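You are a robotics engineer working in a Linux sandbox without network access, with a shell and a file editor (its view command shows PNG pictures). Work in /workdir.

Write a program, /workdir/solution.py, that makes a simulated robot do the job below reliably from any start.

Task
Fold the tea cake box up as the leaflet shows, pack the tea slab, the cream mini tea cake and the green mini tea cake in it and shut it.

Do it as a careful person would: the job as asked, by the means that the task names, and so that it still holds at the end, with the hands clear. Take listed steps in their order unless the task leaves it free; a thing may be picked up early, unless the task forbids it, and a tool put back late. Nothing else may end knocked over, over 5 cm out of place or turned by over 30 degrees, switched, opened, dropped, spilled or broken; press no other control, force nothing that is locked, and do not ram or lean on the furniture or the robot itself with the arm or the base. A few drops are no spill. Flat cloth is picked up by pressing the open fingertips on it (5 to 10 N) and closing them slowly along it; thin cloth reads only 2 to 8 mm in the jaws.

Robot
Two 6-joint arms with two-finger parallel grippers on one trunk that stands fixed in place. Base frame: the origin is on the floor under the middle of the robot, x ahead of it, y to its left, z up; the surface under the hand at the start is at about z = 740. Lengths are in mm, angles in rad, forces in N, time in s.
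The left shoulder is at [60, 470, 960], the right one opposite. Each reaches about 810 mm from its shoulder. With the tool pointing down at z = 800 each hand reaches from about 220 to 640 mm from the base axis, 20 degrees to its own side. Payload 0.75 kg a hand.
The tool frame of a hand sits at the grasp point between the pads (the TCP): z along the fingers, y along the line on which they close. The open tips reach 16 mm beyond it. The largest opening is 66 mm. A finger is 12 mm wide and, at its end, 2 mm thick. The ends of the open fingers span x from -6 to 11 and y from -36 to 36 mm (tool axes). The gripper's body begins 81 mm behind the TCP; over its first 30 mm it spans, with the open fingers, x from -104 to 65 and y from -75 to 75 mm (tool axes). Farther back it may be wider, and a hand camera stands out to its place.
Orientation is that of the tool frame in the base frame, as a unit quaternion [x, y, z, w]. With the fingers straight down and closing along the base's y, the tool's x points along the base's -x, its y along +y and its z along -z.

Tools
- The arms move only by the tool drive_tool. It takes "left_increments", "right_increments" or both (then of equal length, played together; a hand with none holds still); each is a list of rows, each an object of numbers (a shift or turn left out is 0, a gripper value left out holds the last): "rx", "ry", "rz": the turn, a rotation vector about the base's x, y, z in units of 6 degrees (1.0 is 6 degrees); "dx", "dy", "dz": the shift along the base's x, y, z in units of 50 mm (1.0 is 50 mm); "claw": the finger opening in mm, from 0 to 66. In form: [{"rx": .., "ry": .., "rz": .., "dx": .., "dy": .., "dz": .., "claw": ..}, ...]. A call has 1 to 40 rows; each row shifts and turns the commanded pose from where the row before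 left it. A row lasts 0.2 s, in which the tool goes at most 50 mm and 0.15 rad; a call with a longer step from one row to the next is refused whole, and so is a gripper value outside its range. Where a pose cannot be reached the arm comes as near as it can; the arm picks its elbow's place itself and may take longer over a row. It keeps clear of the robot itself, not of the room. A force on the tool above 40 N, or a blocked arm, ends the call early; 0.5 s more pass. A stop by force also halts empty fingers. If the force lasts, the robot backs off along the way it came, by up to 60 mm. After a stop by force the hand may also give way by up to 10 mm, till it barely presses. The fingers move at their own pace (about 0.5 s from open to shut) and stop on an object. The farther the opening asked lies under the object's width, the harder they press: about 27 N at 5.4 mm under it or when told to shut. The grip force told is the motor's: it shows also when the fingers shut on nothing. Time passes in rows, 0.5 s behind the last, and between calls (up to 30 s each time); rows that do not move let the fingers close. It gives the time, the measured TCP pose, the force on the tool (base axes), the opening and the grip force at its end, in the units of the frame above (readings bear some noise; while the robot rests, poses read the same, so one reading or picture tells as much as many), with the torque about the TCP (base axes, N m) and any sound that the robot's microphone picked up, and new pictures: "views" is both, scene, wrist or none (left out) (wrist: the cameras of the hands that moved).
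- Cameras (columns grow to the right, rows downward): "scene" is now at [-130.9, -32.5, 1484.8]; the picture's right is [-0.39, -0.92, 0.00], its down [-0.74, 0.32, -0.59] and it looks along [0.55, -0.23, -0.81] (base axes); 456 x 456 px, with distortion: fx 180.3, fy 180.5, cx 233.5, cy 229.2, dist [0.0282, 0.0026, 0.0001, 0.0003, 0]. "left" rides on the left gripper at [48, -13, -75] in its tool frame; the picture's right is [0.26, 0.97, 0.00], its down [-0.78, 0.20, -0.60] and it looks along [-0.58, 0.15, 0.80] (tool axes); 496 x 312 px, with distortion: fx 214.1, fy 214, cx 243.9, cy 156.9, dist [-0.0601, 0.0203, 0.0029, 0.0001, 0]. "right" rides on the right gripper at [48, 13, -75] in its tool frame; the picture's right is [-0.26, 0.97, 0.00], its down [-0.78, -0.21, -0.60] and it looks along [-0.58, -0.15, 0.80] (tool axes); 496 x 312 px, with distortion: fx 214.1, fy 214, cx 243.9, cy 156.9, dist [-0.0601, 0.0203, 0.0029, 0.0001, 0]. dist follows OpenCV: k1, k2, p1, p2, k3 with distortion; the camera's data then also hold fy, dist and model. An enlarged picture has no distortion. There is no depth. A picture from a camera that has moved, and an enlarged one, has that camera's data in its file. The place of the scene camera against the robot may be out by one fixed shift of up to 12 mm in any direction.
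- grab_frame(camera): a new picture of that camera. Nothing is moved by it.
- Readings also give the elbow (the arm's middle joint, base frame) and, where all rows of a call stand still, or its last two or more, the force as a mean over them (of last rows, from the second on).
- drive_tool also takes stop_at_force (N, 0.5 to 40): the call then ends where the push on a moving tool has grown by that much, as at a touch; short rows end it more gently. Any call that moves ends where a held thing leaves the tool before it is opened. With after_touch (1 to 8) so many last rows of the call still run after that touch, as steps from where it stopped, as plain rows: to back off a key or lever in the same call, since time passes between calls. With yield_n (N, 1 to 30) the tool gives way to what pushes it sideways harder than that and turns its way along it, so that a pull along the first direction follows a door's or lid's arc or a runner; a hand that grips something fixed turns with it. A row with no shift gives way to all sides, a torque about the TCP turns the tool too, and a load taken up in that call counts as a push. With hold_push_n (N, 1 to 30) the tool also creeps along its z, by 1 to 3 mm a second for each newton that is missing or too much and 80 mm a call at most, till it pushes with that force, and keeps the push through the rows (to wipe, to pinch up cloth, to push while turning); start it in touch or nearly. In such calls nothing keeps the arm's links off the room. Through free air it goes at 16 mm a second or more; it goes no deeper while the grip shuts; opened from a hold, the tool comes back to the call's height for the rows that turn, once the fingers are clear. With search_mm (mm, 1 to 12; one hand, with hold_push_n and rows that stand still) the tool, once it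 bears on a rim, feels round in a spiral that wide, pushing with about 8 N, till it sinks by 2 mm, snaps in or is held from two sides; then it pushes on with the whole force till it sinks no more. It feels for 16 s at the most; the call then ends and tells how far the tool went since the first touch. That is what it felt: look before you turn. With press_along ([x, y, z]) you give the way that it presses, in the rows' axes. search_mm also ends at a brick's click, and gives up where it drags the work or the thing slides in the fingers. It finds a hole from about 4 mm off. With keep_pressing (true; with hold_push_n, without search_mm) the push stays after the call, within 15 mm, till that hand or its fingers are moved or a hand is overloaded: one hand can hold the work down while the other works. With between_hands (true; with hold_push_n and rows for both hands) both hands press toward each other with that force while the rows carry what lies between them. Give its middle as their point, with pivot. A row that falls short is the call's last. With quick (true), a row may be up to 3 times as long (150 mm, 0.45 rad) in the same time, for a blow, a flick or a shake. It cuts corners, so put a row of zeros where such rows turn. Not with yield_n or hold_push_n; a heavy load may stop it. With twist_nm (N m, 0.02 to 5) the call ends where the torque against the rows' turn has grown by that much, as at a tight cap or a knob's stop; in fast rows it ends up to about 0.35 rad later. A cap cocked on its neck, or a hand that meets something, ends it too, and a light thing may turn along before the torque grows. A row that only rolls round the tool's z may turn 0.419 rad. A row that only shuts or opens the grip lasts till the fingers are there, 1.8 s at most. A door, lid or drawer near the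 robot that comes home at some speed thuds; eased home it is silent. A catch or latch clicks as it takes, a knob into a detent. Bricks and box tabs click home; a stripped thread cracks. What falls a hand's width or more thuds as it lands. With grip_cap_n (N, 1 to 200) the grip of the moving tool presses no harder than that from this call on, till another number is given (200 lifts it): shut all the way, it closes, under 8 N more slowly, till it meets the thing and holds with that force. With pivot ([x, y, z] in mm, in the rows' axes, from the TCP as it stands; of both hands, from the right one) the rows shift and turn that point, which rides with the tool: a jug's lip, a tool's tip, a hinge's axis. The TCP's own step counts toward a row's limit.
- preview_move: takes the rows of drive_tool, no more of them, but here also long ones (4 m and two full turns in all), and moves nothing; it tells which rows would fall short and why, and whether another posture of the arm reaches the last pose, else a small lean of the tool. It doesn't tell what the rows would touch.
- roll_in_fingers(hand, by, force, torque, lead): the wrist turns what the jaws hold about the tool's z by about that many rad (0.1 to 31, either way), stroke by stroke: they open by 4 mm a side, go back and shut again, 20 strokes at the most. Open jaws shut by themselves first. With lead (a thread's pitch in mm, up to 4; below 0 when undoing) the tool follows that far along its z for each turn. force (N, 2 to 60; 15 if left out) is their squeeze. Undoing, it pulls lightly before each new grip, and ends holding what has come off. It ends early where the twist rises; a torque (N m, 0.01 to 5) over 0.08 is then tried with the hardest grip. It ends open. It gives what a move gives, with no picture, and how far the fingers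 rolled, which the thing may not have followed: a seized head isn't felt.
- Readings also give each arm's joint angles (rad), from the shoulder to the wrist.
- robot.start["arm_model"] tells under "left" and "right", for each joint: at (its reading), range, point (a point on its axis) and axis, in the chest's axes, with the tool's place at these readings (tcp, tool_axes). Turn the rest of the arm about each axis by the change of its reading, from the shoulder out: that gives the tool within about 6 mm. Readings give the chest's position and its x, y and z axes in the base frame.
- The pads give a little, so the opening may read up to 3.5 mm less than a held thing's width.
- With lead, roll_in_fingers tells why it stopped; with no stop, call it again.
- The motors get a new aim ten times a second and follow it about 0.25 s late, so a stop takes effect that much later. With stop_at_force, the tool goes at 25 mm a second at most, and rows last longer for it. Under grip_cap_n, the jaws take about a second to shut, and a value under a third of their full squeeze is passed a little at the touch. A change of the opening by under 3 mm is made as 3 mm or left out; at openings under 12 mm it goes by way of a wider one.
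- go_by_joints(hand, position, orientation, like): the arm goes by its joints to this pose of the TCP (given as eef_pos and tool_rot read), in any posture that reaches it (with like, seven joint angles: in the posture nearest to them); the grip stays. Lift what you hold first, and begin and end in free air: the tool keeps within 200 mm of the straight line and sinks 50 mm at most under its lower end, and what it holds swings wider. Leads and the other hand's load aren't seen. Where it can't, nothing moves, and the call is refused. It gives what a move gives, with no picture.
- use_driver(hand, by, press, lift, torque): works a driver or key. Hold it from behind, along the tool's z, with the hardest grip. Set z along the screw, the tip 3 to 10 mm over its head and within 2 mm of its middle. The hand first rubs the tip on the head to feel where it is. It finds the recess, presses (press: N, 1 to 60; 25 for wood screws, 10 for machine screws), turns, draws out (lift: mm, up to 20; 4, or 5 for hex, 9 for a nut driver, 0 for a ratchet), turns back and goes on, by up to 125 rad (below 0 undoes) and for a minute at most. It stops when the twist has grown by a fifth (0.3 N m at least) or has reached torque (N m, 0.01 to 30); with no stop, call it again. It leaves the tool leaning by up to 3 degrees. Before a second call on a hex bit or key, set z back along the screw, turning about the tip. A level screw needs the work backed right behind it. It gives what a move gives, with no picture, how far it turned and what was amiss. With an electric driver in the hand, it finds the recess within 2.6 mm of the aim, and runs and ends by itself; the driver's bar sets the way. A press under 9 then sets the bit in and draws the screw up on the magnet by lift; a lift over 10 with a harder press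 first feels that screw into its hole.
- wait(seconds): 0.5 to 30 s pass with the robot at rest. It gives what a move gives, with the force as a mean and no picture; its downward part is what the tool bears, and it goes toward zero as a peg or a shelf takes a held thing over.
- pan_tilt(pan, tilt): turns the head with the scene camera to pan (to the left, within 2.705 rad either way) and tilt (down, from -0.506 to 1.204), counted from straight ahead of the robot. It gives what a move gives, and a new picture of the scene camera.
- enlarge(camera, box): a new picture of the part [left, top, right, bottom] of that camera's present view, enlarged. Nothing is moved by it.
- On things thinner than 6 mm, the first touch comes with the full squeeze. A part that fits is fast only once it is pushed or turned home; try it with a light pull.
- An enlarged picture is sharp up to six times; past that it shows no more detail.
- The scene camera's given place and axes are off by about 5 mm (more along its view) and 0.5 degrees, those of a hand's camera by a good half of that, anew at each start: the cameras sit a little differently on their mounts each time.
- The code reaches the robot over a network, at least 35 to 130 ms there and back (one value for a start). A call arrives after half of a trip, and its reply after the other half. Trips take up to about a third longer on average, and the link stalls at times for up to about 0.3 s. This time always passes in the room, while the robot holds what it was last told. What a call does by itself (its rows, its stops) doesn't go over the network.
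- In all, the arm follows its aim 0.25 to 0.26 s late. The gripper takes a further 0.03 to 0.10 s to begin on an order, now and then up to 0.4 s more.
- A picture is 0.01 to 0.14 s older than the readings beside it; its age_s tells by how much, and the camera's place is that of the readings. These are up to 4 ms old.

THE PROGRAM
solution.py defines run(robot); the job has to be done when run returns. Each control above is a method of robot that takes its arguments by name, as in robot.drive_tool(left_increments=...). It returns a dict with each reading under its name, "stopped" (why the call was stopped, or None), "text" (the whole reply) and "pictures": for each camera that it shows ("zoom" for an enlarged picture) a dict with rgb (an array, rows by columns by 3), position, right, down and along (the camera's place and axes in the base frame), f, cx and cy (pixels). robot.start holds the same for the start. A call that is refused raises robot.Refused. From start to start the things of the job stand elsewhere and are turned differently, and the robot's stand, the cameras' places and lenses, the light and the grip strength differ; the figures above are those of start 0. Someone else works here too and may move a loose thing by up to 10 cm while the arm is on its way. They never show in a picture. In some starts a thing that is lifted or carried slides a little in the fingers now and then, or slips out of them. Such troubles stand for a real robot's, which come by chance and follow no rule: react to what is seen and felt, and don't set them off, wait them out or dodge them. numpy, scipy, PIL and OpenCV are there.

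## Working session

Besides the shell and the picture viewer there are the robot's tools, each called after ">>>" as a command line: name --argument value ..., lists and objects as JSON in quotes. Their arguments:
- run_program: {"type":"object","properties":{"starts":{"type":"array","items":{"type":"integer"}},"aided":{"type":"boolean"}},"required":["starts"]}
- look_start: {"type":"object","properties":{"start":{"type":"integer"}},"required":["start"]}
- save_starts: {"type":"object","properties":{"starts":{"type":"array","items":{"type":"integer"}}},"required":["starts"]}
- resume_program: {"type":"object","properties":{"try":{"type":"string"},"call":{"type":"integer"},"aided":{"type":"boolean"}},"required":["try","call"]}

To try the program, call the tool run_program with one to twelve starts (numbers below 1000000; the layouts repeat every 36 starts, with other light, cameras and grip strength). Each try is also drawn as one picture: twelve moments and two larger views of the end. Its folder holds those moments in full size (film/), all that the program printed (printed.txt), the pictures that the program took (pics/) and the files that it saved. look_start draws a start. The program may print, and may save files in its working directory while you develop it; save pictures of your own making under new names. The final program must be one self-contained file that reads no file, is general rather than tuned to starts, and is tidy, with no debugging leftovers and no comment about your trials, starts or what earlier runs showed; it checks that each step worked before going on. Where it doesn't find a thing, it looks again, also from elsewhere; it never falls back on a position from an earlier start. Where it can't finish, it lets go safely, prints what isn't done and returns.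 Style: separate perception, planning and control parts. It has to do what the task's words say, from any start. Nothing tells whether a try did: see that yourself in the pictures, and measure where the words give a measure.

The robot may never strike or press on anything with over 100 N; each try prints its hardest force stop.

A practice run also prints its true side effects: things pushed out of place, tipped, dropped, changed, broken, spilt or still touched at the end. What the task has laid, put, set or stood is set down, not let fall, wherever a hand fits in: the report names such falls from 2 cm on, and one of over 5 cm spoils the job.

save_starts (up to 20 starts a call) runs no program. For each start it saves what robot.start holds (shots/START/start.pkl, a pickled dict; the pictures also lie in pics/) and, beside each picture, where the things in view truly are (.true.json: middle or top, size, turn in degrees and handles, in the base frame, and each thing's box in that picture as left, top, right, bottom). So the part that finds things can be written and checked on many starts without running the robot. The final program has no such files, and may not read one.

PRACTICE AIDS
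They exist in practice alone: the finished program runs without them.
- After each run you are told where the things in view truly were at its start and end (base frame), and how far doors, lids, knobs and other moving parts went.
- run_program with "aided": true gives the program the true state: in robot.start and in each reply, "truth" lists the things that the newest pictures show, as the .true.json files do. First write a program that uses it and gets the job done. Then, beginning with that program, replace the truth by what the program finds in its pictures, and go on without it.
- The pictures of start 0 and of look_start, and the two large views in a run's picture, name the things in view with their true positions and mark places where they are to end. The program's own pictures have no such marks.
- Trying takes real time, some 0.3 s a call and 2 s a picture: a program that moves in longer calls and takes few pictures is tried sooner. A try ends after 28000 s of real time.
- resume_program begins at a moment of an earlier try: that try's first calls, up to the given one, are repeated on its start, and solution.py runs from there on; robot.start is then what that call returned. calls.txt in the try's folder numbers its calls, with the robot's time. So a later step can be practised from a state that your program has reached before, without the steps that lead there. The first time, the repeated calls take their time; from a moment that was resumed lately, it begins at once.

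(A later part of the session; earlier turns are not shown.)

View /tmp/a.png

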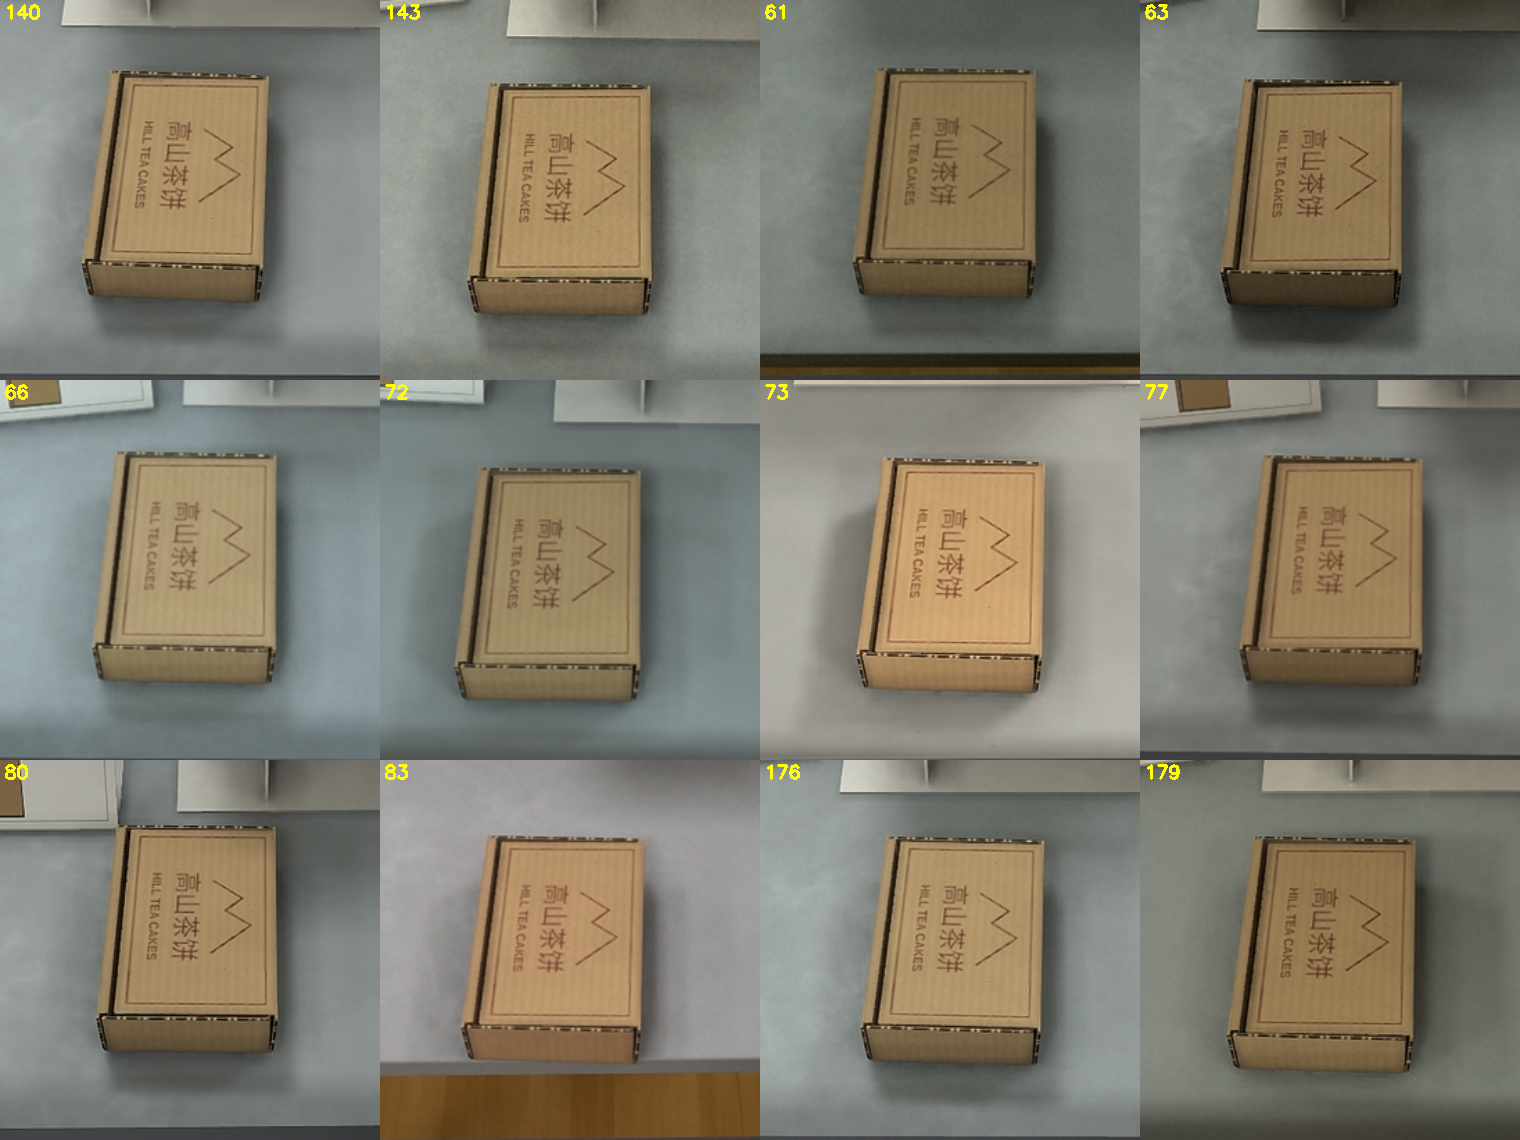

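```bash
cd /workdir && for d in runs/073_start{49,50,51,52,53,54,55,56} ; do echo "# $d"; grep -E "^ *[0-9]+ (latch|grip|pinch_front)" $d/log.txt | awk '/pinch_front/{p=1} p' | head -9 | cut -c1-150;  grep -A3 HEARD $d/log.txt | grep -o "top=[0-9]*" | tail -1; done; python3 - <<'EOF'
import glob,re
v=[]
for f in sorted(glob.glob('/workdir/runs/07[0-3]*/log.txt')):
    t=open(f).read(); m=re.findall(r' top=(\d+)(?!\()',t.split('\nend')[0].rsplit(' end t=',1)[0])
    if m: v.append(int(m[-1]))
print(sorted(v))
EOF
```

```text
# runs/073_start49
278 pinch_front R[-86,60,71] e[-4,0,-1] F[-4,-10,0] o0 top=59 inn=121 box=[396, 41, -1] TILT 1 
282 latch R[-83,58,56] e[-1,-2,2] F[-3,-6,32] o0 
283 latch L[55,64,12] e[-2,-2,1] F[-4,3,0] o15 top=69 inn=108 
284 grip L[55,64,12] e[-2,-1,1] F[0,1,0] o8 top=70 inn=110 
285 latch L[56,62,12] e[-1,-3,1] F[1,0,0] o15 top=86 inn=95  HEARD click, click
286 latch L[55,66,7] e[-2,1,-4] F[2,-3,1] o50 R[-83,60,54] e[-1,0,-1] F[0,1,4] o0 box=[396, 44, -1] 
387 grip R[-19,-402,7] e[-1,0,1] F[0,-1,3] o66 
388 grip R[-20,-402,7] e[-1,-1,0] F[1,0,3] o46 
407 grip R[102,-352,11] e[2,-2,1] F[2,0,2] o66 
top=86
# runs/073_start50
252 pinch_front R[-87,61,72] e[-5,1,0] F[-4,-11,1] o0 top=59 inn=120 
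257 latch R[-83,58,55] e[-1,-2,0] F[0,1,34] o0 
258 latch L[54,65,5] e[-3,1,-6] F[-4,4,2] o15 top=69 inn=108 box=[391, 52, 0] 
259 grip L[55,65,5] e[-3,1,-6] F[0,-3,4] o8 top=71 inn=109 
260 latch L[56,67,5] e[-2,3,-6] F[-2,2,2] o15 NS=89 top=85 inn=95 FS=89  HEARD click, click
261 latch L[56,69,4] e[-2,4,-7] F[-1,1,1] o50 R[-82,58,53] e[0,-2,-1] F[-4,-11,8] o0 inn=94 box=[392, 53, 0] TILT 1 
363 grip R[141,-348,11] e[2,0,4] F[1,0,3] o66 
364 grip R[140,-348,10] e[1,-1,3] F[0,0,4] o46 
385 grip R[-21,-351,11] e[1,-1,1] F[-3,0,2] o66 
top=85
# runs/073_start51
283 pinch_front R[-86,61,71] e[-4,1,-1] F[-4,-12,0] o0 top=59 inn=121 
287 latch R[-83,57,55] e[-1,-3,1] F[-2,-5,33] o0 top=60 box=[389, 49, -1] TILT 1 
288 latch L[54,63,8] e[-4,-2,-3] F[-4,2,0] o15 top=69 inn=107 
289 grip L[54,63,8] e[-4,-2,-3] F[0,-2,0] o8 top=71 inn=109 
290 latch L[54,63,8] e[-4,-1,-3] F[-3,2,1] o15 FS=89 top=84 inn=97  HEARD click, click
291 latch L[55,68,5] e[-3,3,-6] F[-2,2,2] o50 R[-83,57,53] e[-1,-3,-2] F[-3,-5,4] o0 inn=95 box=[389, 49, -1] TILT 1 
388 grip R[-50,-360,9] e[2,2,2] F[-2,-2,2] o66 
389 grip R[-51,-359,8] e[1,2,1] F[-2,-2,2] o46 
411 grip R[106,-455,10] e[0,2,0] F[-7,0,2] o66 
top=84
# runs/073_start52
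265 pinch_front R[-85,59,72] e[-3,-1,0] F[-5,-11,1] o0 top=59 
270 latch R[-81,58,56] e[1,-2,2] F[3,9,37] o0 top=60 inn=120 box=[390, 46, -4] TILT 1 
271 latch L[51,63,6] e[-5,-1,-5] F[-3,3,0] o15 top=70 inn=106 
272 grip L[51,64,6] e[-5,-1,-5] F[-2,0,1] o8 top=72 inn=108 box=[390, 46, -4] TILT 1 
273 latch L[52,63,6] e[-4,-2,-5] F[1,-2,0] o15 top=86 inn=94  HEARD click, click
274 latch L[53,67,4] e[-3,2,-7] F[-2,1,1] o50 R[-81,59,54] e[1,-1,0] F[-2,-4,6] o0 inn=94 box=[390, 46, -4] TILT 1 
376 grip R[111,-473,9] e[0,0,2] F[1,0,2] o66 
377 grip R[110,-474,8] e[-1,0,1] F[2,0,4] o46 
399 grip R[-36,-351,12] e[3,0,2] F[-3,-1,4] o66 
top=86
# runs/073_start53
273 pinch_front R[-86,62,75] e[-4,2,3] F[-5,-10,1] o0 top=59 inn=121 
278 latch R[-83,59,56] e[-1,-1,1] F[2,6,32] o0 top=60 inn=120 
279 latch L[53,63,12] e[-4,-2,1] F[-1,0,2] o15 NS=88 FS=88 top=69 inn=108 box=[401, 44, -1] 
280 grip L[53,63,12] e[-4,-1,1] F[-4,3,2] o8 top=70 inn=110 
281 latch L[54,64,11] e[-3,0,0] F[1,-1,2] o15 top=83 inn=98  HEARD click, click
282 latch L[53,66,10] e[-4,1,-1] F[-2,1,1] o50 R[-83,60,55] e[-1,0,0] F[-3,-5,3] o0 top=82 box=[401, 46, -1] 
387 grip R[104,-374,8] e[1,-2,2] F[0,-1,3] o66 
388 grip R[105,-374,7] e[2,-2,1] F[0,-1,2] o46 
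409 grip R[-18,-351,11] e[1,1,2] F[-3,0,3] o66 
top=82
# runs/073_start54
272 pinch_front R[-85,62,76] e[-3,2,4] F[-3,-10,0] o0 top=59 inn=120 
277 latch R[-83,57,55] e[-1,-3,0] F[3,8,32] o0 box=[389, 36, -3] TILT 1 
278 latch L[57,63,11] e[0,-2,0] F[0,-2,3] o16 top=69 inn=107 Ffe=91 
279 grip L[58,64,11] e[0,-1,0] F[2,-2,6] o8 top=71 inn=109 Ffe=90 
280 latch L[57,64,10] e[0,-1,-1] F[0,0,2] o15 top=84 inn=97 FS=89  HEARD click, click
281 latch L[56,66,9] e[-2,0,-2] F[-4,4,1] o50 R[-82,58,52] e[0,-2,-2] F[2,3,4] o0 box=[391, 39, -3] 
382 grip R[134,-349,9] e[1,0,2] F[1,0,1] o66 
383 grip R[133,-350,7] e[0,0,0] F[-3,-1,3] o46 
403 grip R[-40,-451,10] e[1,-2,0] F[-3,0,3] o66 
top=83
# runs/073_start55
283 pinch_front R[-85,60,72] e[-3,0,0] F[-4,-10,1] o0 top=59 inn=120 
288 latch R[-81,56,56] e[1,-4,1] F[4,11,33] o0 
289 latch L[54,63,9] e[-3,-1,-2] F[-4,3,0] o15 top=69 inn=107 
290 grip L[55,63,9] e[-3,-1,-2] F[1,-2,2] o8 top=70 inn=110 
291 latch L[54,63,9] e[-3,-1,-2] F[-1,2,1] o15 NS=89 top=82 inn=99  HEARD click, click
292 latch L[56,67,8] e[-1,2,-3] F[-1,0,1] o50 R[-81,57,55] e[1,-3,0] F[-3,-6,2] o0 fw=90 top=80 
389 grip R[127,-357,8] e[1,3,1] F[1,0,3] o66 
390 grip R[126,-357,6] e[0,2,0] F[-1,-1,3] o46 
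411 grip R[-19,-358,10] e[1,0,1] F[-3,-1,3] o66 
top=80
# runs/073_start56
248 pinch_front R[-86,60,71] e[-4,0,-1] F[-4,-10,0] o0 inn=120 top=59 box=[392, 39, -2] TILT 1 
252 latch R[-82,59,55] e[0,-1,0] F[-1,-1,31] o0 
253 latch L[56,65,7] e[-2,-1,-4] F[1,-2,2] o15 inn=108 top=69 
254 grip L[56,66,7] e[-2,0,-4] F[3,-2,5] o8 NS=88 inn=110 top=71 
255 latch L[55,68,5] e[-2,2,-6] F[0,0,3] o15 FS=89 inn=97 top=84  HEARD click, click
256 latch L[55,68,5] e[-2,2,-6] F[1,-1,1] o50 R[-82,60,53] e[0,0,-1] F[2,4,6] o0 box=[393, 40, -1] TILT 2 
353 grip R[100,-456,6] e[-2,0,-1] F[1,1,2] o66 
354 grip R[101,-457,6] e[0,0,-2] F[1,0,4] o46 
375 grip R[-73,-398,9] e[-1,0,-1] F[-3,0,3] o66 
top=84
[77, 78, 79, 79, 80, 80, 80, 80, 80, 80, 80, 80, 81, 81, 81, 81, 81, 81, 81, 81, 81, 82, 82, 82, 82, 82, 82, 82, 82, 82, 82, 83, 83, 83, 83, 83, 83, 84, 84, 84, 84, 84, 84, 84, 84, 85, 86]
```

```bash
cd /workdir && md5sum solution.py /tmp/solution_077.py && wc -l solution.py && python3 -m py_compile solution.py && echo compiled && echo '--- imports' && grep -nE '^\s*(import|from) ' solution.py && echo '--- file access / aids / leftovers' && (grep -nE 'open\(|imread|imwrite|pickle|np\.load|np\.save|truth|DEBUG|debug|TODO|start [0-9]|trial|earlier run' solution.py || echo none); echo '--- prints'; grep -n 'print(' solution.py; ls -d */ | head -30
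```

```text
c554f890b3e01b4494b85c204fcc34c9  solution.py
c554f890b3e01b4494b85c204fcc34c9  /tmp/solution_077.py
2143 solution.py
compiled
--- imports
6:import contextlib
7:import copy
8:import functools
9:import itertools
10:import re
11:from collections import namedtuple
13:import cv2
14:import numpy as np
15:from scipy.ndimage import map_coordinates
16:from scipy.spatial.transform import Rotation
--- file access / aids / leftovers
none
--- prints
2141:            print(f'Stopped, because {trouble}. Not done:', '; '.join(what for what, *_ in steps[number:]))
2143:    print('The box is folded, packed and shut.')
__pycache__/
dev/
pics/
runs/
shots/
src/
start0/
```

```bash
cd /workdir && sed -n 1,60p solution.py && echo ... && tail -90 solution.py
```

```text
"""Fold the tea cake box, pack the tea slab and the two mini tea cakes in it, and shut it.

Lengths are in mm and forces in N. Joint angles are in rad; bearings, leans and folds are in degrees.
The file has five parts: geometry, perception, planning, control, and the job itself.
"""
import contextlib
import copy
import functools
import itertools
import re
from collections import namedtuple

import cv2
import numpy as np
from scipy.ndimage import map_coordinates
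from scipy.spatial.transform import Rotation

# ---------------------------------------------------------------------------------------------------------------------
# Geometry: the arms, the box and the tea
# ---------------------------------------------------------------------------------------------------------------------

X, Y, Z = np.eye(3)
NONE = np.zeros(3)
TABLE = 740.0
CARD = 2.8
SIDES = {'left': 1, 'right': -1}
ENDS = {'far': 1, 'near': -1}
TIP, HEEL, PADS = np.array([(3, 0, 16), (-1.5, 0, 16), (3, 0, 14)])  # points of the fingers' end, in the tool frame


class Trouble(Exception):
    """A step did not go as planned."""


class OutOfReach(Trouble):
    """An arm is too short for a pose; `way` is the level direction from there to its shoulder."""

    def __init__(self, name, way):
        super().__init__(f'the {name} hand cannot reach its work')
        self.way = unit(vec(*way[:2], 0))


def vec(*values):
    return np.array(values, float)


def unit(v):
    return np.asarray(v, float) / (np.linalg.norm(v, axis=-1, keepdims=True) + 1e-9)


def sind(degrees):
    return np.sin(np.radians(degrees))


def cosd(degrees):
    return np.cos(np.radians(degrees))


def wrapped(degrees, period=360):
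    return (degrees + period / 2) % period - period / 2
...

    def pack(self, tea):
        self.achieve(self.try_pack, lambda: self.look() and self.is_packed(tea), tea)

    def try_pack(self, attempt, tea):
        self.station('inside')
        self.eyes.refind_tea(tea)
        transfer = self.bench.transfer(tea, self.box, self.others(tea), into_box=True)
        if transfer:
            self.carry(tea, transfer, self.box)
        else:
            self.set_aside(attempt, tea)

    def carry(self, tea, transfer, box=None):
        """Move a piece of tea, into the `box` if one is given, looking closely before both the grip and the release."""
        moves, hand, planned, spot = self.moves, self.moves.right, tea.pose, transfer.spot
        moves.poise_over(tea, transfer.take)
        moves.over(tea.pose, transfer.take, 35)
        moves.go()
        if not self.eyes.track_tea(tea, self.eyes.wrist(hand)) or apart(planned, tea.pose) > 30:
            raise Trouble(f'the {tea.name} has moved')
        moves.take(tea, turnd(Z, 0 if tea.round else tea.pose[2] - planned[2]) @ transfer.take, transfer.height)
        moves.over(spot, transfer.put, transfer.height, pace=20)
        moves.go()
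        if not moves.holds(tea):
            raise Trouble(f'the {tea.name} slipped out of the fingers')
        if box:
            self.confirm(hand)
            self.eyes.sight_box(hand)
            spot = self.box.carried(spot, box)
        held = hand.where()[0] - GRIP_HEIGHT * Z
        tea.pose = vec(*held[:2], spot[2], held[2])
        self.eyes.track_tea(tea, self.eyes.wrist(hand), (4, 4, 4, 2))
        moves.set_down(tea, spot, vec(*tea.pose[:2], tea.pose[3]) - held, box.along(0, 8, 0) if box else NONE)

    def raise_back(self):
        for tea in self.teas:
            if not self.is_packed(tea):
                self.pack(tea)
        self.achieve(self.try_back, lambda: is_raised(self.look(states=LID_STATES)))

    def try_back(self, _):
        moves = self.moves
        self.station('back wall')
        start = self.box.folds['back wall']
        moves.poise_to_hold(moves.left, FLOOR_GAP, 18)
        moves.poise(moves.right, TIP, (0, -280), attitude(0, 90, 28), 34)
        self.pin(moves.right, moves.left, FLOOR_GAP)
        if start < 18:
            moves.lift_lid()
        moves.raise_lid(max(20, start - 5))

    def shut(self):
        def done():
            folds = self.look(states=LID_STATES)
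            return folds['back wall'] > 80 and folds['back wall'] + folds['lid'] > 174

        self.achieve(self.try_shut, done)

    def try_shut(self, attempt):
        moves = self.moves
        if not is_raised(self.box.folds):
            self.try_back(attempt)
            return
        self.station('lid')
        moves.poise(moves.left, TIP, (0, 100), attitude(0, -90, 50), 0, height=100)
        moves.poise(moves.right, TIP, (0, -270), attitude(0, 90, 40), 0, height=130)
        self.confirm(moves.left)
        for hand in moves.hands:
            self.eyes.sight_box(hand)
        back, lid = self.box.folds['back wall'], self.box.folds['lid']
        moves.tip_lid(back, lid)
        if lid < 74:
            moves.tuck_flap()
        moves.press_lid()


def run(robot):
    job = Job(robot)
    steps = job.steps()
    for number, (_, step, *details) in enumerate(steps):
        try:
            step(*details)
        except Trouble as trouble:
            job.moves.withdraw()
            with contextlib.suppress(Trouble):
                job.moves.park()
            print(f'Stopped, because {trouble}. Not done:', '; '.join(what for what, *_ in steps[number:]))
            return
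    print('The box is folded, packed and shut.')
```

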